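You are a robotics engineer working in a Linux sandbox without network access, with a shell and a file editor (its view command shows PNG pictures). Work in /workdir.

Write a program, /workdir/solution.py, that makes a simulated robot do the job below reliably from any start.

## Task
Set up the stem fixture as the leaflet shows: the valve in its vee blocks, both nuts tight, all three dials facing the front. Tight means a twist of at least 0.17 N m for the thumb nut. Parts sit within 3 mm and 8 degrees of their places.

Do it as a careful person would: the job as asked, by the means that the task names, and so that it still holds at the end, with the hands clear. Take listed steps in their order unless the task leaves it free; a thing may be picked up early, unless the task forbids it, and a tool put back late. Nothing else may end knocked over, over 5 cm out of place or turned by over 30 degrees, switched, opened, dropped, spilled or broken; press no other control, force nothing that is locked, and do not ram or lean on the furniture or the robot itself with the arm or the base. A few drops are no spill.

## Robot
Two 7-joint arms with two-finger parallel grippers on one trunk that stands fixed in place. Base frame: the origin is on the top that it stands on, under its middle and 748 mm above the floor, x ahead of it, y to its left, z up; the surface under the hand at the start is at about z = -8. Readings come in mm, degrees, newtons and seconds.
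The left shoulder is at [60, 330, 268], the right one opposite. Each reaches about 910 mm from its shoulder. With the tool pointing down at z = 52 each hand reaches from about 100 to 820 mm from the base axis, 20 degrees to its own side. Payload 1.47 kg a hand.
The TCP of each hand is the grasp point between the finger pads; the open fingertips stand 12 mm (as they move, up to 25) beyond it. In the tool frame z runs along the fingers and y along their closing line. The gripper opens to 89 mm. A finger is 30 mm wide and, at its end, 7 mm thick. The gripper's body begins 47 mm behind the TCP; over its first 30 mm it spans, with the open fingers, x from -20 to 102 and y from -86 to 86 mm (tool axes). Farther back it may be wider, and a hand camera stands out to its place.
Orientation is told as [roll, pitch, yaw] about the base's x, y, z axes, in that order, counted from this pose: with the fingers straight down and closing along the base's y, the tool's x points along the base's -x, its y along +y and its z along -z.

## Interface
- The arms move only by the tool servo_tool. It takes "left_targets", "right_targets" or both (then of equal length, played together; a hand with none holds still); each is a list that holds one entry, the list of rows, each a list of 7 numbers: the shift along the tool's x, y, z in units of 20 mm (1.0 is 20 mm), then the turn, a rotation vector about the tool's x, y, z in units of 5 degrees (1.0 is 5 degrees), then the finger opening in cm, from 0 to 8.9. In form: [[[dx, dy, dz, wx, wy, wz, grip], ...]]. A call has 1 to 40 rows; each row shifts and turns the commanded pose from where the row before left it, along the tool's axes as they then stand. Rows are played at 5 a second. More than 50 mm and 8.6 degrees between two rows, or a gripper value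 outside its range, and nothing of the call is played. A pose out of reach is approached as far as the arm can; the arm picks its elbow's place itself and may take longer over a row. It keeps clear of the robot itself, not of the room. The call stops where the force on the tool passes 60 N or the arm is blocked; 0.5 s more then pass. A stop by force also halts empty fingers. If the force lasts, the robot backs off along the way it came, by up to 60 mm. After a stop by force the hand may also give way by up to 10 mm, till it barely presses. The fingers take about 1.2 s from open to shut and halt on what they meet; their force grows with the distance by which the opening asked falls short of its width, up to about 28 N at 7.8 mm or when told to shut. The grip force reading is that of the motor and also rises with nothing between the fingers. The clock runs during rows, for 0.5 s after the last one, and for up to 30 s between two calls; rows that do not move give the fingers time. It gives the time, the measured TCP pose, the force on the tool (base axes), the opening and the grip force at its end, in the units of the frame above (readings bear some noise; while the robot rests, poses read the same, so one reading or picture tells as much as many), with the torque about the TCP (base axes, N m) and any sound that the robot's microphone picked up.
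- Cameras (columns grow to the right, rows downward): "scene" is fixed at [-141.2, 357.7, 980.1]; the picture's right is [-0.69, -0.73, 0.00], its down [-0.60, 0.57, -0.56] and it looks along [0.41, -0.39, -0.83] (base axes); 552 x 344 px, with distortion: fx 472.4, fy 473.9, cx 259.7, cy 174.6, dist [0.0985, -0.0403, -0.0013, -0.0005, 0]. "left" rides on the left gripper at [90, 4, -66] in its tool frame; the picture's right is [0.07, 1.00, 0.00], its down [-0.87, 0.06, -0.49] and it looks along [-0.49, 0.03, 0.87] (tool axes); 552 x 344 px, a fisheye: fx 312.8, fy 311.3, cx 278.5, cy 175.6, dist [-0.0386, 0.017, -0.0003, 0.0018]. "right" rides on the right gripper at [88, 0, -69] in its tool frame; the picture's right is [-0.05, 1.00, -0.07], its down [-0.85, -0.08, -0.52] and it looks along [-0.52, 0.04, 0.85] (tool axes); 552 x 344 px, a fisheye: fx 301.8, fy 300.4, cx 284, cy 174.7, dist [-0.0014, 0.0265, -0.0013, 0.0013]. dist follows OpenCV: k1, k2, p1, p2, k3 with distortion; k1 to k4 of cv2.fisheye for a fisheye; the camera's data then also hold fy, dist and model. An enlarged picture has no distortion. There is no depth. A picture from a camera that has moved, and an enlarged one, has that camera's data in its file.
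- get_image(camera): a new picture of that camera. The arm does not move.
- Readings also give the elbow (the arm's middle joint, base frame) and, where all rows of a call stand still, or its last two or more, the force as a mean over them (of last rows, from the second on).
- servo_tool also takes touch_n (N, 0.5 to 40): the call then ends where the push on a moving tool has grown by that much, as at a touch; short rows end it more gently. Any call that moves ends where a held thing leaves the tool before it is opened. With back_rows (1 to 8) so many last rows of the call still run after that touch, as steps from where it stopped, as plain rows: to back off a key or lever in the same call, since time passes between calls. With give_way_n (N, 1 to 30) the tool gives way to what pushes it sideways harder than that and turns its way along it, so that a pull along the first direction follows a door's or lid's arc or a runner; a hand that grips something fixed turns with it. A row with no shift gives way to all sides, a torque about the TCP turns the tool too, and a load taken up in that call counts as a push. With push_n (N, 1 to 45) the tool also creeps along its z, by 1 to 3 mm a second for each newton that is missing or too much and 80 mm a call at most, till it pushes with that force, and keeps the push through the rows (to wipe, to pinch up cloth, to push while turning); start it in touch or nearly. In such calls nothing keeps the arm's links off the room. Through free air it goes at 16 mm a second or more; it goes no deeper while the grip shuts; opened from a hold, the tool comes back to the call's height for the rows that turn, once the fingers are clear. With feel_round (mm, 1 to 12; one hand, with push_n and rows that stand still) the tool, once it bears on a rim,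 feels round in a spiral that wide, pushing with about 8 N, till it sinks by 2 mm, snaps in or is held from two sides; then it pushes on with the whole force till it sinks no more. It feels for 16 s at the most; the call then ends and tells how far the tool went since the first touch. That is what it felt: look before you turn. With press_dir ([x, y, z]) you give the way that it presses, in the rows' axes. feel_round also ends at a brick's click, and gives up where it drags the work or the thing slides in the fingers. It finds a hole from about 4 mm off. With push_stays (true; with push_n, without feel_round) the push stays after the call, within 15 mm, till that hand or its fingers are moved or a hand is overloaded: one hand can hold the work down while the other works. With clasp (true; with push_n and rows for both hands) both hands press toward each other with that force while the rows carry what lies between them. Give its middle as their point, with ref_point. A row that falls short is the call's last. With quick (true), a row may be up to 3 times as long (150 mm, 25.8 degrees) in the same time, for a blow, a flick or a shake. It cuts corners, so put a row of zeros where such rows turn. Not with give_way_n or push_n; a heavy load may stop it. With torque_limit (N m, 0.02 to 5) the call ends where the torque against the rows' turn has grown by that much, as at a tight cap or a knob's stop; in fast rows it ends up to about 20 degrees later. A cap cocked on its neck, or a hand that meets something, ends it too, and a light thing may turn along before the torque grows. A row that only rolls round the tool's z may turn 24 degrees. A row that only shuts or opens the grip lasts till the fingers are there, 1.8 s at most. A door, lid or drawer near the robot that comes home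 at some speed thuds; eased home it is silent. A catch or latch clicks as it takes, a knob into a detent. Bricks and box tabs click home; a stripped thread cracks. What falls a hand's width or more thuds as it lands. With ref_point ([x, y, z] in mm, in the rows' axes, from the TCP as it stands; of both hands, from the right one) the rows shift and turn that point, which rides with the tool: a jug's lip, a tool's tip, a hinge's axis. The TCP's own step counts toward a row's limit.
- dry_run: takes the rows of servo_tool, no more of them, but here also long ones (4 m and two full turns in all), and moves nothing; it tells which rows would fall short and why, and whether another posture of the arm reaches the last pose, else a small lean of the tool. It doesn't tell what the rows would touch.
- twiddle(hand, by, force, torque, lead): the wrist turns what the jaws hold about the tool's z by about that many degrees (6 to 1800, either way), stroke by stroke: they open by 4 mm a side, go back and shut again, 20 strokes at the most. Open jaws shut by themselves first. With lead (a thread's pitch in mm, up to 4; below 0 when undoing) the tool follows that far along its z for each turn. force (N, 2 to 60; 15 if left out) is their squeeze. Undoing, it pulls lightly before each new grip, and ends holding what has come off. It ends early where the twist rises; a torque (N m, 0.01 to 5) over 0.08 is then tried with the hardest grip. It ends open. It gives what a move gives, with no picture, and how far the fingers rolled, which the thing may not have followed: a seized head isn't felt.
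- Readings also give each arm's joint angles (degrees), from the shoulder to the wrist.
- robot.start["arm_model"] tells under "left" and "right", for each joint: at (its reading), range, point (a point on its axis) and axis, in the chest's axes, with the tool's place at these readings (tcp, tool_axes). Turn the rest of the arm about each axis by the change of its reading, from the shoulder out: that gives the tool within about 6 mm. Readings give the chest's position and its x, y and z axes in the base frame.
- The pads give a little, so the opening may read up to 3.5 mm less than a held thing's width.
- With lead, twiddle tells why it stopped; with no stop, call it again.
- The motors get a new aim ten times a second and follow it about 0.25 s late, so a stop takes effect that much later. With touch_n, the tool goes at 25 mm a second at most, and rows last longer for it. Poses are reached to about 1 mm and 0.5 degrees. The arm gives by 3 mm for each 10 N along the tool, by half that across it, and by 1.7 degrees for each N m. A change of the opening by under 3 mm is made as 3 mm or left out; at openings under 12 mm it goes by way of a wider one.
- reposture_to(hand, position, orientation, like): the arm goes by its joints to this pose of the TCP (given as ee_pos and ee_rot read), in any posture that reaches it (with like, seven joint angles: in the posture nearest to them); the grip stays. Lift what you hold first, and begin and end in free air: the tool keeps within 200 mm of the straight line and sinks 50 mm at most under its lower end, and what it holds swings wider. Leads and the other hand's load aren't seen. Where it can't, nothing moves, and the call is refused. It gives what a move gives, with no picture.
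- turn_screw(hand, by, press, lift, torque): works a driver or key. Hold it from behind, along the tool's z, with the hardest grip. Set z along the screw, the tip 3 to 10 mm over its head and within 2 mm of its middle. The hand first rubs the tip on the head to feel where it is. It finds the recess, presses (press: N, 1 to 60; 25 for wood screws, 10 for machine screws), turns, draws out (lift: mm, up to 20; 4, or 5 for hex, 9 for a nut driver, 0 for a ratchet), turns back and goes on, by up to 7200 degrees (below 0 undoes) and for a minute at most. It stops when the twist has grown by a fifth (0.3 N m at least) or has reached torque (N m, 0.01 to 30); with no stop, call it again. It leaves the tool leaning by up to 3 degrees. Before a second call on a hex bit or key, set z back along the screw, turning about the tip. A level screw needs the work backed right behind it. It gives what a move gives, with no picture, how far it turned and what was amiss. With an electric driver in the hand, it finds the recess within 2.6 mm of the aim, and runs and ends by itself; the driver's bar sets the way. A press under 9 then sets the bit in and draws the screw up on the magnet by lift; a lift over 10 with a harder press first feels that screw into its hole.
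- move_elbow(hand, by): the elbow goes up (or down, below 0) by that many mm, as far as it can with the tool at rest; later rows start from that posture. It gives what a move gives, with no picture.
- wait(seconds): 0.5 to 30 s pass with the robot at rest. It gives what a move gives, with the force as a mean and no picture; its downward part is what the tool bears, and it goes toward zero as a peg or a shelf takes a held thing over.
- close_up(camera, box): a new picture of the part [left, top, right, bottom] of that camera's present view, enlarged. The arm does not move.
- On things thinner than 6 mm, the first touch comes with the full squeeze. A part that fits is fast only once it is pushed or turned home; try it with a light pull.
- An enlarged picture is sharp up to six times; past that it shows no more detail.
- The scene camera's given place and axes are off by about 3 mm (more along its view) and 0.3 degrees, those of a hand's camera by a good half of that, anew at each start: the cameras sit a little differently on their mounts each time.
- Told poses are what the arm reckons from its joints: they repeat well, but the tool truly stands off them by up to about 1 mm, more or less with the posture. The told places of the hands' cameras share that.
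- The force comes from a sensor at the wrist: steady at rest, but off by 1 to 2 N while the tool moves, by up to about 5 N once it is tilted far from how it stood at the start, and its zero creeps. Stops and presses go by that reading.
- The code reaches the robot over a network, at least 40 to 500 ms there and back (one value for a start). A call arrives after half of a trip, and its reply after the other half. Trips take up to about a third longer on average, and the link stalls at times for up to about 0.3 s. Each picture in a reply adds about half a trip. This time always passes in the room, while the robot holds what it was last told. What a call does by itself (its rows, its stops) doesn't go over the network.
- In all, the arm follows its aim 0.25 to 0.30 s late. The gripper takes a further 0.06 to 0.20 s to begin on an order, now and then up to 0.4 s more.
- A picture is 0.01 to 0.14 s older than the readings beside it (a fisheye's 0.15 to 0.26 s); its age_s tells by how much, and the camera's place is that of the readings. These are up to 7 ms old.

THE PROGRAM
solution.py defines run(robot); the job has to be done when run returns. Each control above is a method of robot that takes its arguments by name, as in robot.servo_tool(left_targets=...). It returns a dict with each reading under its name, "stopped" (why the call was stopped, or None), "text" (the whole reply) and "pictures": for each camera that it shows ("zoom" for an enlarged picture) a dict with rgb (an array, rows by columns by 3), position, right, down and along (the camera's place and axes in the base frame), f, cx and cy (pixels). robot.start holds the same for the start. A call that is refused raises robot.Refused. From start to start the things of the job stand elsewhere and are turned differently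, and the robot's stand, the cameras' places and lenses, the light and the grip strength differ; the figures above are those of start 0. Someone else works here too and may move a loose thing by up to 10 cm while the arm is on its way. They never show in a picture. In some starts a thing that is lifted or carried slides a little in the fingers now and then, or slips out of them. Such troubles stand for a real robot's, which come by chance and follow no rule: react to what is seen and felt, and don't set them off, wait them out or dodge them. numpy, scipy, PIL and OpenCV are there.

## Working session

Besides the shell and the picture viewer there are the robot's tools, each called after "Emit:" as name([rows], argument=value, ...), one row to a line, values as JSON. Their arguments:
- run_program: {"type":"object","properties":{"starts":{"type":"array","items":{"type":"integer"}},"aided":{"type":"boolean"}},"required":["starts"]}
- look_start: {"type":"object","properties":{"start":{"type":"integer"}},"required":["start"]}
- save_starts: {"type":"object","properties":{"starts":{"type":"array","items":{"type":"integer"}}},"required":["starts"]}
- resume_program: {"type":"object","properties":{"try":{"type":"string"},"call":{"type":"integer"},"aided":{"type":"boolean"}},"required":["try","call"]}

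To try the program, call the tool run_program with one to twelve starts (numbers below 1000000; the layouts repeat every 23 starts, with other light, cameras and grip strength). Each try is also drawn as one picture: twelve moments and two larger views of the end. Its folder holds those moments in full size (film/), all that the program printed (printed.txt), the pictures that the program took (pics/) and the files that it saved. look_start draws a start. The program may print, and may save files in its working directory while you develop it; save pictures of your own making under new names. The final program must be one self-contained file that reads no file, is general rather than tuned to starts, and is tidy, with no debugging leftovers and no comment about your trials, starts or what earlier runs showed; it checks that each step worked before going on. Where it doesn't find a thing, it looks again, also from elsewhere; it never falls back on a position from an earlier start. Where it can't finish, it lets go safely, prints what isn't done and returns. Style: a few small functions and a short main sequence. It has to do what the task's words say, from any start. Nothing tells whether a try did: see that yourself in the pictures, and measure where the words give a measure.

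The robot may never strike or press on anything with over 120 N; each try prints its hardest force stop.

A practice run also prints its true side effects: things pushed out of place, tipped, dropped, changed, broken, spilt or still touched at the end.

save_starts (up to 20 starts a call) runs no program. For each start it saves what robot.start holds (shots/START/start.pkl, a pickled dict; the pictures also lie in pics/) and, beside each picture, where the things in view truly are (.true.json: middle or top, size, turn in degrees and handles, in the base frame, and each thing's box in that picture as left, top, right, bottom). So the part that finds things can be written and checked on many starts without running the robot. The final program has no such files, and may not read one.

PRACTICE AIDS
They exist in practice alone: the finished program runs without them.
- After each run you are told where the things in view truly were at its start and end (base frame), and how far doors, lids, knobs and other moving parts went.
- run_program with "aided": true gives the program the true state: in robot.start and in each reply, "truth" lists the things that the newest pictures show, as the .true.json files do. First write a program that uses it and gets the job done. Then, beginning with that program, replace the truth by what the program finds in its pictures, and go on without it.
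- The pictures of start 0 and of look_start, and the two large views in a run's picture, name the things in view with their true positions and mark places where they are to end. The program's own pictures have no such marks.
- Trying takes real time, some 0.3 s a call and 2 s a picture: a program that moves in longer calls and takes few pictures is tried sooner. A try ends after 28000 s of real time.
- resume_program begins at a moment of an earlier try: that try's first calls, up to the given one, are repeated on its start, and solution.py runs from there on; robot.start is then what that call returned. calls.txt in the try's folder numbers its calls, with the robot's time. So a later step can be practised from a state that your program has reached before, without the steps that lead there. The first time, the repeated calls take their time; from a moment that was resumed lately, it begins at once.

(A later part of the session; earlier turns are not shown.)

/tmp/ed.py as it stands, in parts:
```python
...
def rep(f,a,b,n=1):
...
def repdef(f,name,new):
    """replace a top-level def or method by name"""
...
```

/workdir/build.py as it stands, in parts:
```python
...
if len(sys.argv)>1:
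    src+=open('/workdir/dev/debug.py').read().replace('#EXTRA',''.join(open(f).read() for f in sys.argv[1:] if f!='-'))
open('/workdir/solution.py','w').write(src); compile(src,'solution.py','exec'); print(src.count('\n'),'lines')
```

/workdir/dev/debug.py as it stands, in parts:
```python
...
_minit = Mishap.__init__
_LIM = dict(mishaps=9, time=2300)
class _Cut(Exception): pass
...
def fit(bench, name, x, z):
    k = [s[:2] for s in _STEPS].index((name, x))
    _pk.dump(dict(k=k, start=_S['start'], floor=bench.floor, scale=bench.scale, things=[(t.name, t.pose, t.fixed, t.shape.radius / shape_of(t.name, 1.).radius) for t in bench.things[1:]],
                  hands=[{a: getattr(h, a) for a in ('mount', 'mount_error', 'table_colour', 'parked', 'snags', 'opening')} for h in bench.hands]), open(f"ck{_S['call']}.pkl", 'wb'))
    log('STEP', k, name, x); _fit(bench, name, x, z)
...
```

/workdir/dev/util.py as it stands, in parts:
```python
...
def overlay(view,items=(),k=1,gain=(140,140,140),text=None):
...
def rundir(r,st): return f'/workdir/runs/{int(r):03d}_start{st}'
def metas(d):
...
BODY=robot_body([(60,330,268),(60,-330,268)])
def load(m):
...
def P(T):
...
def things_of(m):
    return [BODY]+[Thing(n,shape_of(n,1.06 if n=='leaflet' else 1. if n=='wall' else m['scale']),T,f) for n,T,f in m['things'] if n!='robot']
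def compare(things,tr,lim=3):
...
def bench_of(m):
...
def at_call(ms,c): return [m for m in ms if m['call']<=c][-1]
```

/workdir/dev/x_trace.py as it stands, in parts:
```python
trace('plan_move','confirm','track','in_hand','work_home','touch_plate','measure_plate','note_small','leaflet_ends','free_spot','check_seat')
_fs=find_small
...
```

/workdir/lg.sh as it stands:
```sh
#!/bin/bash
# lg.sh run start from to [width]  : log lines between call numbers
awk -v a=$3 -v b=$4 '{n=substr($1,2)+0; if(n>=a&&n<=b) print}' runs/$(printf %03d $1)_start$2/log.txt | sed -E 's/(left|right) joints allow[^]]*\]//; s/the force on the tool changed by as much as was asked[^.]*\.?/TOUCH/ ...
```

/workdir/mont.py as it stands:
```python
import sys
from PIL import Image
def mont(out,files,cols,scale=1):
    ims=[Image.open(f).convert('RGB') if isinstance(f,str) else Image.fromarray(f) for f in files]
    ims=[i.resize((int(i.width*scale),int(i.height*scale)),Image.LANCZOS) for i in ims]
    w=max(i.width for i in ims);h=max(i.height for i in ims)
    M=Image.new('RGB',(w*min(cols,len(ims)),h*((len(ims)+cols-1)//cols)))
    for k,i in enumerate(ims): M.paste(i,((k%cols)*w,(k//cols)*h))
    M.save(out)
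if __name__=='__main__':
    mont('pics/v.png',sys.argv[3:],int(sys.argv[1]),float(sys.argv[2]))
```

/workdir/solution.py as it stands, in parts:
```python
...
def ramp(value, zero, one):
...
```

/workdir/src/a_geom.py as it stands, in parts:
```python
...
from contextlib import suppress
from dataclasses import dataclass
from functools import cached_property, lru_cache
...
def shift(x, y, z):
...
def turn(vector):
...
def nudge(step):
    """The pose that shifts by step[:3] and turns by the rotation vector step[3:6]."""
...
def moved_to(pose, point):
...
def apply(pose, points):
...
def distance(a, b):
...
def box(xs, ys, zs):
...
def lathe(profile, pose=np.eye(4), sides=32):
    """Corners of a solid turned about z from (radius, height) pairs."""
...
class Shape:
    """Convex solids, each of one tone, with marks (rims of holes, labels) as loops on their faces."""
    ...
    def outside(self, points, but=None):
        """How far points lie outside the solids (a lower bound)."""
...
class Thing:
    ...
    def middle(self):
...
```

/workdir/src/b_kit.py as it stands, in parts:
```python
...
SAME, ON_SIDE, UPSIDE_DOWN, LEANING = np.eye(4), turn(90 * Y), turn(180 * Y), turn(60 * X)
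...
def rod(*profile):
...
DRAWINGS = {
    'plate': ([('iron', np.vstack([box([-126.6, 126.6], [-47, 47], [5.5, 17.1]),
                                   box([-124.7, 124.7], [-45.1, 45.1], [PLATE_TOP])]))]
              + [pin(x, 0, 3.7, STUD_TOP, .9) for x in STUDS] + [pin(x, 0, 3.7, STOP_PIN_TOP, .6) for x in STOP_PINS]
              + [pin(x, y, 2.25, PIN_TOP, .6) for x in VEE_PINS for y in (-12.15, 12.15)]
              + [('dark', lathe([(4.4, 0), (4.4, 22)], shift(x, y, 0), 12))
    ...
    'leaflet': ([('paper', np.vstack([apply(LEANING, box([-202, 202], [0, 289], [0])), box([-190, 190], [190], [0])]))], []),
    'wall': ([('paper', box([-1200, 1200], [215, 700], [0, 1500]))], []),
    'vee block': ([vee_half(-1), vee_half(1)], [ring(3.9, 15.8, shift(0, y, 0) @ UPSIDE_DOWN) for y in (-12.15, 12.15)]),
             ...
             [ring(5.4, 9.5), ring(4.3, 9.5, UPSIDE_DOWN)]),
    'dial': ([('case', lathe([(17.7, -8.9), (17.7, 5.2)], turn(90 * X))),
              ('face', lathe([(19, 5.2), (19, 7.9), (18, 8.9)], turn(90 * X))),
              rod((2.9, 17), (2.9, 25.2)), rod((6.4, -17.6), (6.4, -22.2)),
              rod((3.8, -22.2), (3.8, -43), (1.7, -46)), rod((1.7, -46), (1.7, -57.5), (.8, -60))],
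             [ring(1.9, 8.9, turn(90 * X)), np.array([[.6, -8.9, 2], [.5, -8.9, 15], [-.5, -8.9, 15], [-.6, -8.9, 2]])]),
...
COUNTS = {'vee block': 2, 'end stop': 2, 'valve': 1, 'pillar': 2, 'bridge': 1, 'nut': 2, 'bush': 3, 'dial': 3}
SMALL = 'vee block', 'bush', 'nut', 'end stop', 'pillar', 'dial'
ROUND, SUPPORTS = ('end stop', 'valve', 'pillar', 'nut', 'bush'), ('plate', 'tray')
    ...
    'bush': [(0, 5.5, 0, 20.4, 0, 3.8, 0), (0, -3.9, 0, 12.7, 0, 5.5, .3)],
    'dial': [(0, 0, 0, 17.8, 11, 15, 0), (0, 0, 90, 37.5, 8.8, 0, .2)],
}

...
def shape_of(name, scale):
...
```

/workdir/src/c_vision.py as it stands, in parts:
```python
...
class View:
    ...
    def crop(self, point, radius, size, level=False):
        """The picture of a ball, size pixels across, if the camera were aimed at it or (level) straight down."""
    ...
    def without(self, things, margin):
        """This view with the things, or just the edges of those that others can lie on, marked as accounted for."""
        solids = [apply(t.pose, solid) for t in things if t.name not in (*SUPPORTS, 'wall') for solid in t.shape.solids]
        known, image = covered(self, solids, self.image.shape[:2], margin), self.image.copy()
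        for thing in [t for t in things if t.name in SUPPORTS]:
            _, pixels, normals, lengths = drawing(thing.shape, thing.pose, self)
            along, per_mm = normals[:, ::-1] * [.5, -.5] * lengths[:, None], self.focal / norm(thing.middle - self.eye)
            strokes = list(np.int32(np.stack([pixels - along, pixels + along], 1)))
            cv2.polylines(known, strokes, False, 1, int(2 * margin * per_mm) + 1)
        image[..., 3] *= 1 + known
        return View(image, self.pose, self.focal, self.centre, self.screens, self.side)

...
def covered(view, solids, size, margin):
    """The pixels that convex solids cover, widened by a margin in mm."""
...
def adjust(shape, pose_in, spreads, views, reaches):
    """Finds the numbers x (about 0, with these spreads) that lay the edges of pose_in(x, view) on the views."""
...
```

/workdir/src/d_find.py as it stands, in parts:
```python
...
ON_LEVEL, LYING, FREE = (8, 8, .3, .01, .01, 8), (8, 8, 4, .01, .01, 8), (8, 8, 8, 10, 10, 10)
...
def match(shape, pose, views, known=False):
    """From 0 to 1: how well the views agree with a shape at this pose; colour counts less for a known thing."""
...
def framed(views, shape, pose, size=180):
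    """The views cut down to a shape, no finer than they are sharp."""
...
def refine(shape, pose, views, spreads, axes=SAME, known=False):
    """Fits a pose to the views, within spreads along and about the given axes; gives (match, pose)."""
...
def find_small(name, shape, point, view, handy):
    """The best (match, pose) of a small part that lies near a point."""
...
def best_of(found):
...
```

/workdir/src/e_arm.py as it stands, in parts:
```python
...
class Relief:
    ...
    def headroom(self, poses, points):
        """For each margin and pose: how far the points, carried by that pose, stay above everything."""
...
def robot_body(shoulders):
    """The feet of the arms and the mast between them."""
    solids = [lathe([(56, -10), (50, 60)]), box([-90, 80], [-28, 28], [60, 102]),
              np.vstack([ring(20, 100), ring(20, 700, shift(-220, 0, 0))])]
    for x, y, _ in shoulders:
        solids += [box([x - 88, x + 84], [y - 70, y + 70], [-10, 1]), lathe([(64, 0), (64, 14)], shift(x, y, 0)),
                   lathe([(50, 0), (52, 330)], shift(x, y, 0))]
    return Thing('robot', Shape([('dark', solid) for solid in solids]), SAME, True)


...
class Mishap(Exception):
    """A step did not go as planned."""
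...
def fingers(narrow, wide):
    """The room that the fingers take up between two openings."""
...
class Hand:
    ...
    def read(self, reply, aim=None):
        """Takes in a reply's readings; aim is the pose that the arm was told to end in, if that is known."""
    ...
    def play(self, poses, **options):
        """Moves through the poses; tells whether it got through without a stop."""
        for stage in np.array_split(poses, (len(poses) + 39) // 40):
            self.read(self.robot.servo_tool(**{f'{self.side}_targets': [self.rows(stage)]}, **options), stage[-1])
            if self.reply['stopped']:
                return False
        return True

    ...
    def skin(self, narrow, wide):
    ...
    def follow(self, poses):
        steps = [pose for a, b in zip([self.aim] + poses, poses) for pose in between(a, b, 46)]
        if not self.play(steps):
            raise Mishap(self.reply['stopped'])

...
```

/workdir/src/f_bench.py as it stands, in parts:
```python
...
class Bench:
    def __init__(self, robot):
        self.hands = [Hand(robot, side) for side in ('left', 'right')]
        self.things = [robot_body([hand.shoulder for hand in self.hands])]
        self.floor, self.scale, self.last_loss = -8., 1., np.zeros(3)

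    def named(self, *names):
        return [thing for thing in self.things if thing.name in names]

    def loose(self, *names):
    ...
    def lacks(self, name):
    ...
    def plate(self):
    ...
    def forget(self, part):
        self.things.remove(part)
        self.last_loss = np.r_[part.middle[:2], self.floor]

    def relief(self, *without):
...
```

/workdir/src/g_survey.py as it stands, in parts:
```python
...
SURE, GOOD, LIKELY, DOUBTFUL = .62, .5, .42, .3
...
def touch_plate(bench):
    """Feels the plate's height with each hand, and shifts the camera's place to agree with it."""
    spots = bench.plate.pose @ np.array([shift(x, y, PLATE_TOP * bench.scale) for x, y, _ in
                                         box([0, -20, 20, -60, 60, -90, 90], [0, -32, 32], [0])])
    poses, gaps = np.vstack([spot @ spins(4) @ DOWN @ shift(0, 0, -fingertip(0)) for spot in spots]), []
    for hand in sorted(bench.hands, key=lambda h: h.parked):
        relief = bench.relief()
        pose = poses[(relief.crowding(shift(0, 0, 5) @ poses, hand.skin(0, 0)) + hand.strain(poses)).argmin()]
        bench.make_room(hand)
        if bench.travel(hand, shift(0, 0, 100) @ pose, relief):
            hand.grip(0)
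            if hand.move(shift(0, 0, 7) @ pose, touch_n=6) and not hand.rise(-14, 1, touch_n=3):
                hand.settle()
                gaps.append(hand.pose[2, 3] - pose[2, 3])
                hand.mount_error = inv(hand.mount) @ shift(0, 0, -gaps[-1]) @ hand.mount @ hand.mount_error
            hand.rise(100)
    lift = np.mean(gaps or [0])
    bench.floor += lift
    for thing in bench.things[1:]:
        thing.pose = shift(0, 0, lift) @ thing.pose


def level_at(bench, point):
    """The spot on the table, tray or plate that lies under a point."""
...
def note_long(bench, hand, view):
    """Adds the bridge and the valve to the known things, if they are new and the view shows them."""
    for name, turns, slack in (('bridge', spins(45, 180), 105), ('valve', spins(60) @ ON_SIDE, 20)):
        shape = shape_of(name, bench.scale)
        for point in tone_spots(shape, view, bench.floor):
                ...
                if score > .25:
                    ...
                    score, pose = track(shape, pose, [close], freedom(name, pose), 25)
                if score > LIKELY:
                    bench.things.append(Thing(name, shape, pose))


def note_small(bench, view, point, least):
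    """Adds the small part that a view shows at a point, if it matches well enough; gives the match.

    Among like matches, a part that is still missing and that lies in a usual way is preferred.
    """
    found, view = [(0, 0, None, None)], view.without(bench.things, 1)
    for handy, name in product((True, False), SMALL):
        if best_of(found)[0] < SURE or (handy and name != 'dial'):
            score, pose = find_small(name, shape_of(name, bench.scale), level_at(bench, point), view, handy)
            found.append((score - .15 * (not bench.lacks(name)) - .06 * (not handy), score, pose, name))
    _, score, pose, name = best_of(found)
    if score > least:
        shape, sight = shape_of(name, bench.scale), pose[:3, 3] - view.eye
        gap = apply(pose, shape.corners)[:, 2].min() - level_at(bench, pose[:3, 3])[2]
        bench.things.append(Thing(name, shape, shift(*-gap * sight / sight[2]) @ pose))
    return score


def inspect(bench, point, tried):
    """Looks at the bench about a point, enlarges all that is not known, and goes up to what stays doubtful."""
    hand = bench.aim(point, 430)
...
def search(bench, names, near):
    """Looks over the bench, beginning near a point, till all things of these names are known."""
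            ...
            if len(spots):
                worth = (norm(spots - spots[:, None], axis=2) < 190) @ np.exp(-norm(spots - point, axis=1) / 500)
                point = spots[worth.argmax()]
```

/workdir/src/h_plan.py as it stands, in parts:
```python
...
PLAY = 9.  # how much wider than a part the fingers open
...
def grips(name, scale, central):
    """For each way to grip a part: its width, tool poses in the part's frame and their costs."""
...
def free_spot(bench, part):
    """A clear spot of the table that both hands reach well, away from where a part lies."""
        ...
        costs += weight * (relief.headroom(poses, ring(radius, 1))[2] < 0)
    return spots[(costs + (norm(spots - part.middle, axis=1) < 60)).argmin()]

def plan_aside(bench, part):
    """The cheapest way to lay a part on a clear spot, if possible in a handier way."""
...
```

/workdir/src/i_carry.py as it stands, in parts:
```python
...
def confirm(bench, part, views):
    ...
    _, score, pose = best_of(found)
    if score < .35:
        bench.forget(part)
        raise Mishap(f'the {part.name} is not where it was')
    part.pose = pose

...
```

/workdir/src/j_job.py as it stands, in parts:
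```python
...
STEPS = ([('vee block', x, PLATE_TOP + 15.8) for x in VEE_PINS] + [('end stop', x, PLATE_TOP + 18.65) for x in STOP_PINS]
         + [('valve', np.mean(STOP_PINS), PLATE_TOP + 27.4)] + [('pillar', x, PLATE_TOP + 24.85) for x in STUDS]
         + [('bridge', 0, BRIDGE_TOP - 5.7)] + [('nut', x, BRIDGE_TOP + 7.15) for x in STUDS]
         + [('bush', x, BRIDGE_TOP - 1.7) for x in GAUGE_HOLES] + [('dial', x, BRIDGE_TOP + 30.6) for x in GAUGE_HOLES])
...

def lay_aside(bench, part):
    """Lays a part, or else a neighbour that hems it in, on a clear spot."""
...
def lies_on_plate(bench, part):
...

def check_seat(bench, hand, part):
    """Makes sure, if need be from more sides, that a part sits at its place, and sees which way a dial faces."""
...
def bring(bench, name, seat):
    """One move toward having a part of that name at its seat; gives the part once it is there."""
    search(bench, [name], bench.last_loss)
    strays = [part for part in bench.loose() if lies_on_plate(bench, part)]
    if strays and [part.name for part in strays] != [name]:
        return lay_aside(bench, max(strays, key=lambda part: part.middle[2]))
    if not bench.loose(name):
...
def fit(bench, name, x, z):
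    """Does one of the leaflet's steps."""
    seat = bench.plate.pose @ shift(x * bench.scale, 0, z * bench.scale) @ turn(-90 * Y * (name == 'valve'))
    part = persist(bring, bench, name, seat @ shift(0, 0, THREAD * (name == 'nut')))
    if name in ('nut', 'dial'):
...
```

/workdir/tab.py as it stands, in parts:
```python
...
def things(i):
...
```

View /workdir/pics/v.png

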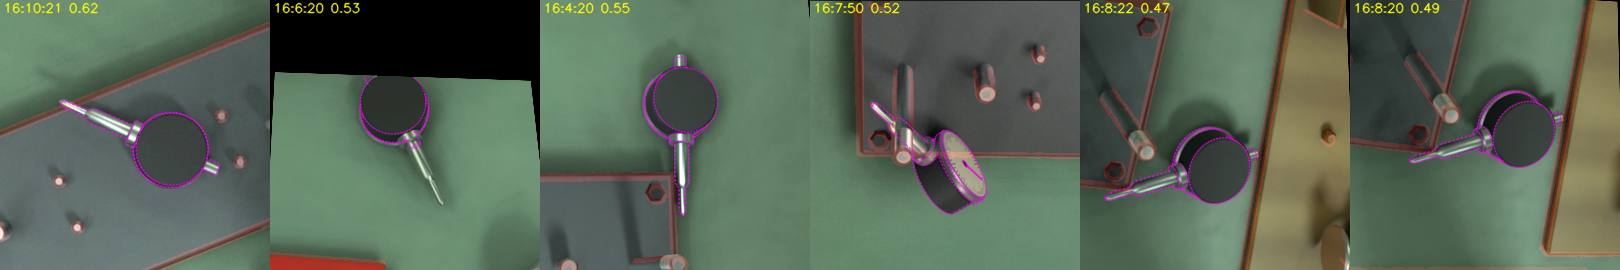

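```bash
cd /workdir && cat > /tmp/cal.py <<'EOF'
exec(open('/workdir/dev/util.py').read())
cv2.setNumThreads(1)
name=sys.argv[1]
sets=[]
for st in (2,4,5,6,7,8,10):
    ms=metas(rundir(16,st)); k=0
    for i,m in enumerate(ms[:-3]):
        if 'examine' in m['caller'] and 'examine' in ms[i+1]['caller'] and 'last_look' in ms[i+2]['caller']:
            th=min(things_of(ms[i+2]),key=lambda t:norm(t.middle-m['point']))
            if th.name==name and k<3:
                vs=[load(x) for x in ms[i:i+3]]; b=bench_of(m)
                for v in vs: v.screens=[t for t in b.things if t.name in ('plate','tray') and norm(t.middle-th.middle)<200]
                s,T=refine(th.shape,th.pose,vs,FREE)
                if s>.42: sets.append((m['scale'],T,framed(vs,th.shape,T,330))); k+=1
print(len(sets))
def dial(p):
    return ([('case', lathe([(p['rc']-p['cc'], -p['back']), (p['rc'], -p['back']+p['cc']+.01), (p['rc'], p['mid'])], turn(90 * X))),
              ('face', lathe([(p['rb'], p['mid']), (p['rb'], p['front']-1), (p['rb']-p['cb'], p['front'])], turn(90 * X))),
              rod((p['rk'], 17), (p['rk'], p['top'])), rod((p['rn'], -17.6), (p['rn'], -p['zn'])),
              rod((p['rs'], -p['zn']), (p['rs'], -p['zs']), (p['rp'], -p['zs']-3)), rod((p['rp'], -p['zs']-3), (p['rp'], -p['tip']+2.5), (.8, -p['tip']))],DRAWINGS['dial'][1])
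p0=dict(rc=17.7,cc=.01,back=8.9,mid=5.2,rb=19,front=8.9,cb=1,rk=2.9,top=25.2,rn=6.4,zn=22.2,rs=3.8,zs=43,rp=1.7,tip=60)
def ev(p):
    o=[]
    for sc,T,cuts in sets:
        sh=Shape(*dial(p),sc); pv=moved_to(SAME,apply(T,sh.middle)); lo=inv(pv)@T
        T2=pv@nudge(adjust(sh,lambda x,_:pv@nudge(x)@lo,FREE,cuts,(2,)))@lo
        o.append(match(sh,T2,cuts,True))
    return np.mean(o)
import multiprocessing as mp
pool=mp.Pool(2); best=ev(p0); print('%.3f'%best,flush=True)
for k in p0:
    ds=(.6,1.2) if k=='cc' else (-.7,-.3,.3,.7)
    r=pool.map(ev,[{**p0,k:p0[k]+d} for d in ds]); print(k,p0[k],np.round((np.array(r)-best)*1000),flush=True)
    if max(r)>best+.002: best=max(r); p0[k]+=ds[int(np.argmax(r))]
print(best,p0)
EOF
OMP_NUM_THREADS=1 OPENBLAS_NUM_THREADS=1 timeout 560 python3 /tmp/cal.py dial
```

```text
20
0.532
rc 17.7 [-26.  -8.  -5. -77.]
cc 0.01 [-14. -40.]
back 8.9 [ -6.   0.  -9. -30.]
mid 5.2 [-2.  2.  1.  5.]
rb 19 [-24.  -2. -19. -57.]
front 8.9 [-24.  -5.  -3. -18.]
cb 1 [-17.  -4.  -2.  -5.]
rk 2.9 [-3. -1. -1. -7.]
top 25.2 [-4. -1. -2. -7.]
rn 6.4 [-4. -2. -0. -6.]
zn 22.2 [-2. -0. -2. -6.]
rs 3.8 [-11.  -0. -20. -39.]
zs 43 [-3. -1. -1. -3.]
rp 1.7 [ -7.  -5.  -5. -16.]
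tip 60 [-1. -1. -0. -1.]
0.5363271899488063 {'rc': 17.7, 'cc': 0.01, 'back': 8.9, 'mid': 5.9, 'rb': 19, 'front': 8.9, 'cb': 1, 'rk': 2.9, 'top': 25.2, 'rn': 6.4, 'zn': 22.2, 'rs': 3.8, 'zs': 43, 'rp': 1.7, 'tip': 60}
```

```bash
cd /workdir && cat > /tmp/v5.py <<'EOF'
exec(open('/workdir/dev/util.py').read())
ims=[]
F=Shape([('iron',box([-88,84],[-70,70],[-8,0]))])
for st,y in ((4,-330),(4,330),(6,-330),(3,330)):
    ms=metas(rundir(16,st)); p=np.array([110,y,0.])
    m=min([m for m in ms if m['radius']==240],key=lambda m:norm(m['point']-p)); v=load(m)
    ims.append(overlay(v.crop(p,130,340),[(F,shift(60,y,0)),(BODY.shape,SAME)],gain=(110,143,115)))
m=metas(rundir(16,4))[206]; v=load(m); b=bench_of(m); sh=shape_of('nut',b.scale); s,T=find_small('nut',sh,level_at(b,m['point']),v.without(b.things,1),False)
ims.append(overlay(v.crop(m['point'],60,340),[(sh,T)],gain=(110,143,115)))
mont('pics/v.png',ims,5,1)
EOF
python3 /tmp/v5.py
```

```text
(no output)
```

View /workdir/pics/v.png

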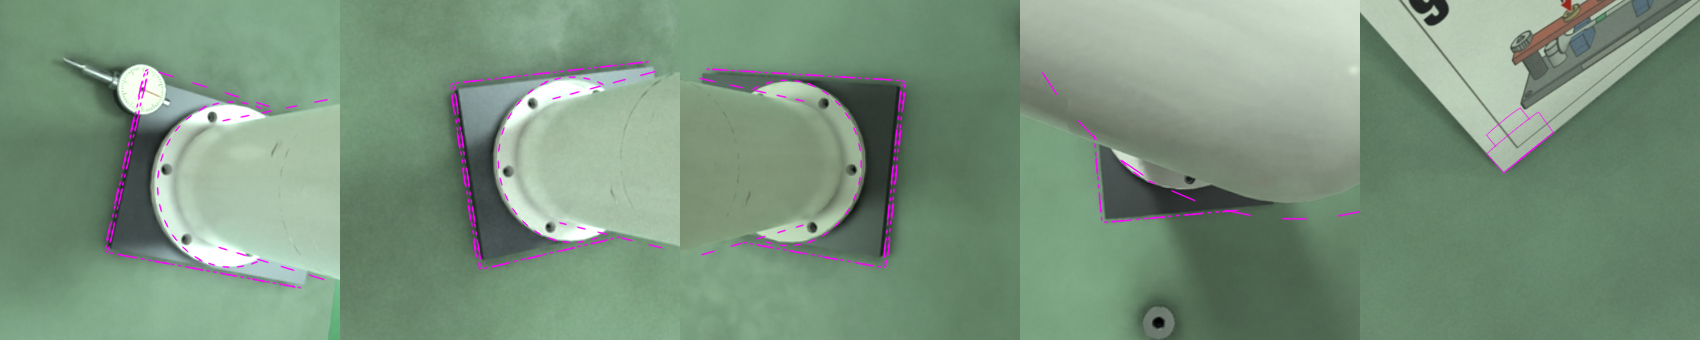

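```bash
cd /workdir && J=1 ./lg.sh 16 2 288 300 330 | grep -v -e plan_move -e track -e " pic "; python3 - <<'EOF'
import pickle
s=pickle.load(open('/workdir/shots/0/start.pkl','rb')); print(s['arm_model']['left']['range'])
EOF
```

```text
[291] . l 12 [133.2 95.8 96.1] [0 0 -180] F [0. 0.1 -0.1] w 87.6 J [175 111 -110 162 78 116 14] 
[291] err [0. 0.4 1.2]
[293] confirm [pillar(132.4 95.1 23.9|x-1 z0/118) [v60]] -> None
[294] . l 1 [133.3 95.7 96. ] [0 0 -180] F [0. 0.2 -0.1] w 28.1 J [175 111 -109 162 78 116 14] 
[295] . l 1 [132.8 95.2 91.1] [0 0 -180] F [-0.2 0.1 0.1] w 28.1 J [175 114 -108 163 80 118 14] 
[296] . l 12 {'touch_n': 4} [133.3 93.8 80.2] [0 0 -180] F [-0.1 0.2 0.1] w 28.1 J [176 118 -106 163 84 121 15] left hand out of reach, approached as far as the arm can: row 4 (row 4: joint 1, 2 at its end (1 is at the shoulder); short by 5.0 mm and 0.0 degrees)
[297] . l 1 [133.3 93.8 80.2] [0 0 -180] F [-0.1 0.3 0.1] w 0.0 J [176 118 -106 163 84 121 15] 
[298] . l 1 [133.3 93.8 80.2] [0 0 -180] F [-0.2 0.2 0. ] w 28.1 J [176 118 -106 163 84 121 15] 
[299] . l 5 [133.9 94.5 135.9] [0 0 -180] F [-0.1 0.1 0.1] w 28.1 J [171 106 -119 159 68 116 12] 
[299] err [0.6 0.7 0.7]
[300] . l 1 [133.8 94.5 135.6] [0 0 -180] F [-0.1 0.2 0.1] w 88.4 J [171 106 -119 159 69 116 12] 
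[300] MISHAP the fingers did not get hold of the pillar
[[-175.0, 175.0], [-116.0, 118.0], [-175.0, 175.0], [-3.0, 181.0], [-175.0, 175.0], [-95.0, 178.0], [-175.0, 175.0]]
```

```bash
cd /workdir && cat > /tmp/e5.py <<'EOF'
exec(open('/workdir/dev/ed.py').read())
rep('src/e_arm.py',"""            if self.reply['stopped']:
                return False""","""            if self.reply['stopped'] or distance(self.pose, stage[-1]) > 6:
                return False""")
rep('src/e_arm.py',"tells whether it got through without a stop.","tells whether it got through.")
rep('src/e_arm.py',"raise Mishap(self.reply['stopped'])","raise Mishap(self.reply['stopped'] or 'the arm fell short')")
rep('src/e_arm.py',"""        solids += [box([x - 88, x + 84], [y - 70, y + 70], [-10, 1]), lathe([(64, 0), (64, 14)], shift(x, y, 0)),
                   lathe([(50, 0), (52, 330)], shift(x, y, 0))]
""","""        solids += [lathe([(67, 0), (66, 14)], shift(x, y, 0)), lathe([(50, 0), (52, 330)], shift(x, y, 0))]
""")
rep('src/e_arm.py','"""The feet of the arms and the mast between them."""','"""The columns of the arms and the mast between them."""')
rep('src/b_kit.py',"""    'wall': (""","""    'foot': ([('iron', box([-86.5, 82.5], [-68.5, 68.5], [-8, 0]))], []),
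    'wall': (""")
rep('src/b_kit.py',"""lathe([(17.7, -8.9), (17.7, 5.2)]""","""lathe([(17.65, -8.8), (17.65, 5.5)]""")
rep('src/b_kit.py',"""[(19, 5.2), (19, 7.9), (18, 8.9)]""","""[(18.9, 5.5), (18.9, 7.9), (17.9, 8.9)]""")
rep('src/b_kit.py',"""rod((3.8, -22.2), (3.8, -43), (1.7, -46))""","""rod((3.65, -22.2), (3.65, -43), (1.7, -46))""")
rep('src/b_kit.py',"""(0, 0, 90, 37.5, 8.8, 0, .2)],""","""(0, 0, 90, 37.5, 8.8, 0, .2)]
            + [(0, -40, heading, 7.4, 0, 3, 4) for heading in range(0, 180, 30)],""")
rep('src/f_bench.py',"""        self.things = [robot_body([hand.shoulder for hand in self.hands])]
        self.floor, self.scale, self.last_loss = -8., 1., np.zeros(3)
""","""        self.things = [robot_body([hand.shoulder for hand in self.hands])]
        self.things += [Thing('foot', shape_of('foot', 1.), shift(*hand.shoulder[:2], 0), True) for hand in self.hands]
        self.floor, self.scale, self.lost, self.false_finds = -8., 1., [], []
        self.random = np.random.default_rng(0)
""")
rep('src/f_bench.py',"""        self.last_loss = np.r_[part.middle[:2], self.floor]
""","""        self.lost.append(part)

    def doubt(self, name, pose):
        \"\"\"How much speaks against a find: all such parts are known, or a like find there has proved false.\"\"\"
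        return .15 * (not self.lacks(name)) + .08 * sum(old.name == name and distance(old.pose, pose) < 15
                                                        for old in self.false_finds)
""")
rep('src/c_vision.py',"""        solids = [apply(t.pose, solid) for t in things if t.name not in (*SUPPORTS, 'wall') for solid in t.shape.solids]
        known, image = covered(self, solids, self.image.shape[:2], margin), self.image.copy()
        for thing in [t for t in things if t.name in SUPPORTS]:
""","""        flat = [t for t in things if t.name in (*SUPPORTS, 'foot')]
        solids = [apply(t.pose, solid) for t in things if t not in flat and t.name != 'wall' for solid in t.shape.solids]
        known, image = covered(self, solids, self.image.shape[:2], margin), self.image.copy()
        for thing in flat:
""")
rep('src/g_survey.py',"for thing in bench.things[1:]:","for thing in bench.named(*SUPPORTS, *COUNTS):")
rep('src/g_survey.py',"""                if score > LIKELY:
""","""                if score > LIKELY and score - bench.doubt(name, pose) > LIKELY - .08:
""")
repdef('src/g_survey.py','note_small','''
def note_small(bench, view, point, least):
    """Adds the small part that a view shows at a point, if it matches well enough; gives the match.

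    A dial's many edges are seldom matched by chance. Among like matches, a usual way to lie is preferred.
    """
    found, view = [(0, 0, None, None)], view.without(bench.things, 1)
    for handy, name in product((True, False), SMALL):
        if best_of(found)[0] < SURE or (handy and name != 'dial'):
            score, pose = find_small(name, shape_of(name, bench.scale), level_at(bench, point), view, handy)
            if score:
                score = score * (1.25 if name == 'dial' else 1) - bench.doubt(name, pose)
                found.append((score - .07 * (not handy), score, pose, name))
    _, score, pose, name = best_of(found)
    if score > least:
        shape, sight = shape_of(name, bench.scale), pose[:3, 3] - view.eye
        gap = apply(pose, shape.corners)[:, 2].min() - level_at(bench, pose[:3, 3])[2]
        bench.things.append(Thing(name, shape, shift(*-gap * sight / sight[2]) @ pose))
    return score
''')
rep('src/g_survey.py',"""                point = spots[worth.argmax()]
""",'''                point = spots[worth.argmax()]


def find_again(bench, name):
    """Looks for what has just been lost, and from new places for a part of that name if none is at hand."""
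    while bench.lost:
        part = bench.lost.pop()
        search(bench, [part.name], level_at(bench, part.middle))
    if not bench.loose(name):
        search(bench, [name], level_at(bench, bench.plate.middle + bench.random.uniform(-120, 120, 3)))
''')
rep('src/j_job.py',"    search(bench, [name], bench.last_loss)\n","    find_again(bench, name)\n")
rep('src/i_carry.py',"""    if score < .35:
        bench.forget(part)
        raise Mishap(f'the {part.name} is not where it was')""","""    if score < .35:
        bench.forget(part)
        bench.false_finds.append(part)
        raise Mishap(f'the {part.name} is not where it was')""")
rep('dev/util.py',"1. if n=='wall' else","1. if n in ('wall','foot') else")
rep('dev/debug.py',"for t in bench.things[1:]]","for t in bench.things[3:]]")
rep('dev/debug.py',"time=2300","time=3000")
EOF
python3 /tmp/e5.py; python3 ps.py dial; cat > /tmp/t5.py <<'EOF'
exec(open('/workdir/dev/util.py').read())
ms=metas(rundir(16,5)); m=at_call(ms,768); b=bench_of(m)
for d in b.loose('dial'):
    t=time.process_time(); pl=plan_aside(b,d); print(P(d.pose),pl.cost,pl.width,P(pl.pick),P(pl.place),P(pl.goal) if pl.hand else '',time.process_time()-t)
EOF
python3 /tmp/t5.py
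```

```text
dial -43.0 0 20 direct 5.0(w18 30>45 z0) cpu 1.2
dial -43.0 0 200 direct 2.7(w18 30>45 z0) cpu 0.7
dial -43.0 1 20 direct 4.0(w18 30>45 z0) cpu 0.7
dial -43.0 1 200 direct 3.6(w18 30>45 z0) cpu 0.7
dial -43.0 2 20 direct 4.2(w37 53>37 z0) cpu 0.6
dial -43.0 2 200 direct 4.5(w37 53>37 z0) cpu 0.6
dial -43.0 3 20 direct 5.5(w37 30>60 z0) cpu 1.1
dial -43.0 3 200 direct 5.6(w37 30>60 z0) cpu 1.1
dial 0.0 0 20 direct 6.1(w18 38>38 z0) cpu 1.1
dial 0.0 0 200 direct 3.9(w18 38>38 z0) cpu 0.5
dial 0.0 1 20 direct 5.2(w18 38>37 z0) cpu 1.1
dial 0.0 1 200 direct 4.9(w18 30>45 z0) cpu 0.5
dial 0.0 2 20 direct 5.7(w37 53>37 z0) cpu 1.0
dial 0.0 2 200 direct 5.8(w37 53>38 z0) cpu 1.0
dial 0.0 3 20 direct 5.5(w37 30>60 z0) cpu 1.0
dial 0.0 3 200 direct 5.7(w37 30>60 z0) cpu 1.0
(401.7 220.9 2.7|x-2 z90/88) inf 0.0 None None  1.1409308390000001
```

```bash
cd /workdir && cat > /tmp/t5.py <<'EOF'
exec(open('/workdir/dev/util.py').read())
ms=metas(rundir(16,5)); m=at_call(ms,768); b=bench_of(m)
d=b.loose('dial')[0]; print(P(inv(b.plate.pose)@d.pose), b.floor,[(t.name,P(t.pose)) for t in b.named('leaflet')])
rel=b.relief(d)
for w,tools,costs in grips('dial',b.scale,False):
    p=d.pose@tools; ok=p[:,2,2]<-np.cos(np.radians(68)); p=p[ok]
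    if not len(p): continue
    j=rel.headroom(p,fingers(round(w),round(w+PLAY)).skin)[0]; bd=rel.headroom(p,b.hands[0].body.skin[::3])[2]
    print(round(w),len(tools),len(p),'jaws',j.max().round(1),(j>1.2).sum(),'body',(bd>4).sum(),'both',((j>1.2)&(bd>4)).sum())
v=load(m); mont('pics/v.png',[overlay(load(x).crop(d.middle,75,330),[(d.shape,d.pose)],gain=(110,143,115)) for x in ms[m['n']-1:m['n']+1]]+[cv2.resize(cv2.imread(sorted(glob.glob(rundir(16,5)+'/film/*'))[-1])[...,::-1],(530,330))],3,1)
EOF
python3 /tmp/t5.py
```

```text
(-44.3 68.6 9.1|x94 z90/-176) -6.375639864977206 [('leaflet', '(566.0 251.2 -5.9|x-95 z0/-53)')]
37 1228 514 jaws -39.9 0 body 0 both 0
7 523 112 jaws -99.7 0 body 0 both 0
7 526 170 jaws -58.2 0 body 0 both 0
7 522 191 jaws -17.6 0 body 0 both 0
7 531 177 jaws -1.0 0 body 96 both 0
7 540 115 jaws -18.5 0 body 0 both 0
```

View /workdir/pics/v.png

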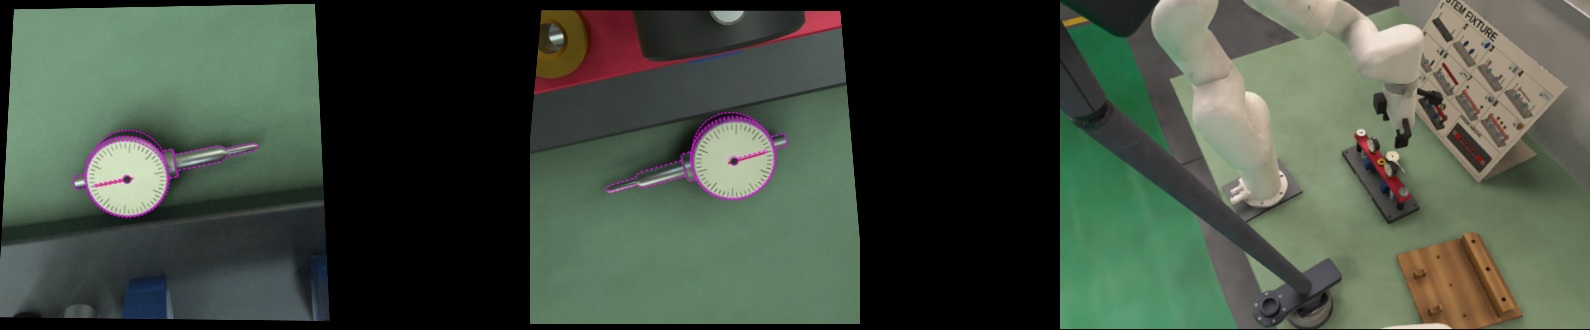

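```bash
cd /workdir && cat > /tmp/t5.py <<'EOF'
exec(open('/workdir/dev/util.py').read())
ms=metas(rundir(16,5)); m=at_call(ms,768)
for drop in (('dial',),('dial','bush','nut','bridge'),tuple(COUNTS)):
    b=bench_of(m); d=b.loose('dial')[0]; b.things=[t for t in b.things if not (t.fixed and t.name in drop)]
    pl=plan_aside(b,d); print(drop[-1],pl.cost,pl.width,P(pl.pick),P(pl.place),P(pl.goal) if pl.hand else '')
import json
for s in range(23):
    fs=glob.glob(f'shots/{s if s!=9 else 32}/pics/*scene.true.json') or glob.glob(f'shots/{s if s!=9 else 32}/pics/*.true.json')
    if s==0: print(open(fs[0]).read()[:400])
EOF
python3 /tmp/t5.py
```

```text
dial inf 0.0 None None 
bridge 7.157612334284231 7.3482 (400.2 181.1 24.7|x-92 z179/31) (459.4 8.8 24.6|x-30 z180/141) (425.0 28.6 2.4|x60 z90/150)
dial 7.157612334284231 7.3482 (400.2 181.1 24.7|x-92 z179/31) (459.4 8.8 24.6|x-30 z180/141) (425.0 28.6 2.4|x60 z90/150)
{"time_s": 0.0, "things": [{"name": "vee block", "centre": [266.0, 415.0, 8.0], "size": [19.0, 39.0, 32.0], "yaw": -97.0, "tilt": 0, "foot_top_z": [-8.0, 24.0]}, {"name": "end stop", "centre": [509.0, 274.0, 11.0], "size": [19.0, 19.0, 37.0], "yaw": -79.0, "tilt": 0, "foot_top_z": [-8.0, 30.0], "box": [93, 217, 99, 231]}, {"name": "spacer pillar", "centre": [273.0, 158.0, 17.0], "size": [19.0, 18.
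```

```bash
cd /workdir && cat > /tmp/e6.py <<'EOF'
exec(open('/workdir/dev/ed.py').read())
rep('src/a_geom.py',"from dataclasses","from copy import copy\nfrom dataclasses")
rep('src/j_job.py','''def lay_aside(bench, part):''','''def seat_of(bench, name, x, z):
    return bench.plate.pose @ shift(x * bench.scale, 0, z * bench.scale) @ turn(-90 * Y * (name == 'valve'))


def lay_aside(bench, part):''')
rep('src/j_job.py',"""    seat = bench.plate.pose @ shift(x * bench.scale, 0, z * bench.scale) @ turn(-90 * Y * (name == 'valve'))
""","""    seat = seat_of(bench, name, x, z)
""")
rep('src/j_job.py','''def check_seat(bench, hand, part):''','''def will_be_hemmed_in(bench, part):
    """Whether the finished fixture would keep the fingers from a part."""
    later = copy(bench)
    later.things = [thing for thing in bench.things if thing.fixed]
    later.things += [Thing(step[0], shape_of(step[0], bench.scale), seat_of(bench, *step)) for step in STEPS]
    return norm(part.middle - bench.plate.middle) < 230 and not plan_aside(later, part).hand


def check_seat(bench, hand, part):''')
rep('src/j_job.py',"""    strays = [part for part in bench.loose() if lies_on_plate(bench, part)]
""","""    strays = [part for part in bench.loose()
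              if lies_on_plate(bench, part) or (name == 'bridge' and will_be_hemmed_in(bench, part))]
""")
rep('src/h_plan.py',"""    return spots[(costs + (norm(spots - part.middle, axis=1) < 60)).argmin()]""","""    costs += 2 * ramp(bench.plate.shape.outside(apply(inv(bench.plate.pose), spots)), 110, 50)
    return spots[(costs + (norm(spots - part.middle, axis=1) < 60)).argmin()]""")
EOF
python3 /tmp/e6.py; cat > /tmp/t6.py <<'EOF'
exec(open('/workdir/dev/util.py').read())
for st,c in ((2,325),(4,429),(5,412),(6,437),(7,404),(8,330),(10,333)):
    b=bench_of(at_call(metas(rundir(16,st)),c)); t=time.process_time()
    print(st,[(p.name,P(inv(b.plate.pose)@p.pose)) for p in b.loose() if will_be_hemmed_in(b,p)],apply(inv(b.plate.pose),free_spot(b,b.loose()[0])),'%.1f'%(time.process_time()-t))
EOF
python3 /tmp/t6.py; sed -i "s/'leaflet_ends'/'paper_edge'/" dev/x_trace.py; python3 build.py dev/x_trace.py; python3 -m pyflakes solution.py 2>&1 | head -3
```

```text
2 [('pillar', '(110.1 0.0 46.0|x45 z0/142)')] [-246.92   25.19   -0.  ] 3.5
4 [('pillar', '(105.2 0.0 43.9|x135 z0/-177)')] [-245.49  -11.59   -0.  ] 7.0
5 [('dial', '(-45.8 69.9 9.9|x93 z90/-177)'), ('pillar', '(104.3 0.0 43.5|x-30 z0/-117)')] [324.67 204.94   0.  ] 5.2
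6 [('pillar', '(103.6 0.0 43.3|x15 z0/47)')] [-291.54  159.53   -0.  ] 6.4
7 [('pillar', '(110.9 0.0 46.3|x165 z0/-13)')] [-332.59  195.95   -0.  ] 2.0
8 [('pillar', '(107.8 0.0 45.0|x150 z0/-49)')] [-254.27   73.37   -0.  ] 4.5
10 [('pillar', '(107.7 0.0 45.0|x180 z0/10)')] [-240.61 -110.35   -0.  ] 3.5
1769 lines
python3.13: No module named pyflakes
```

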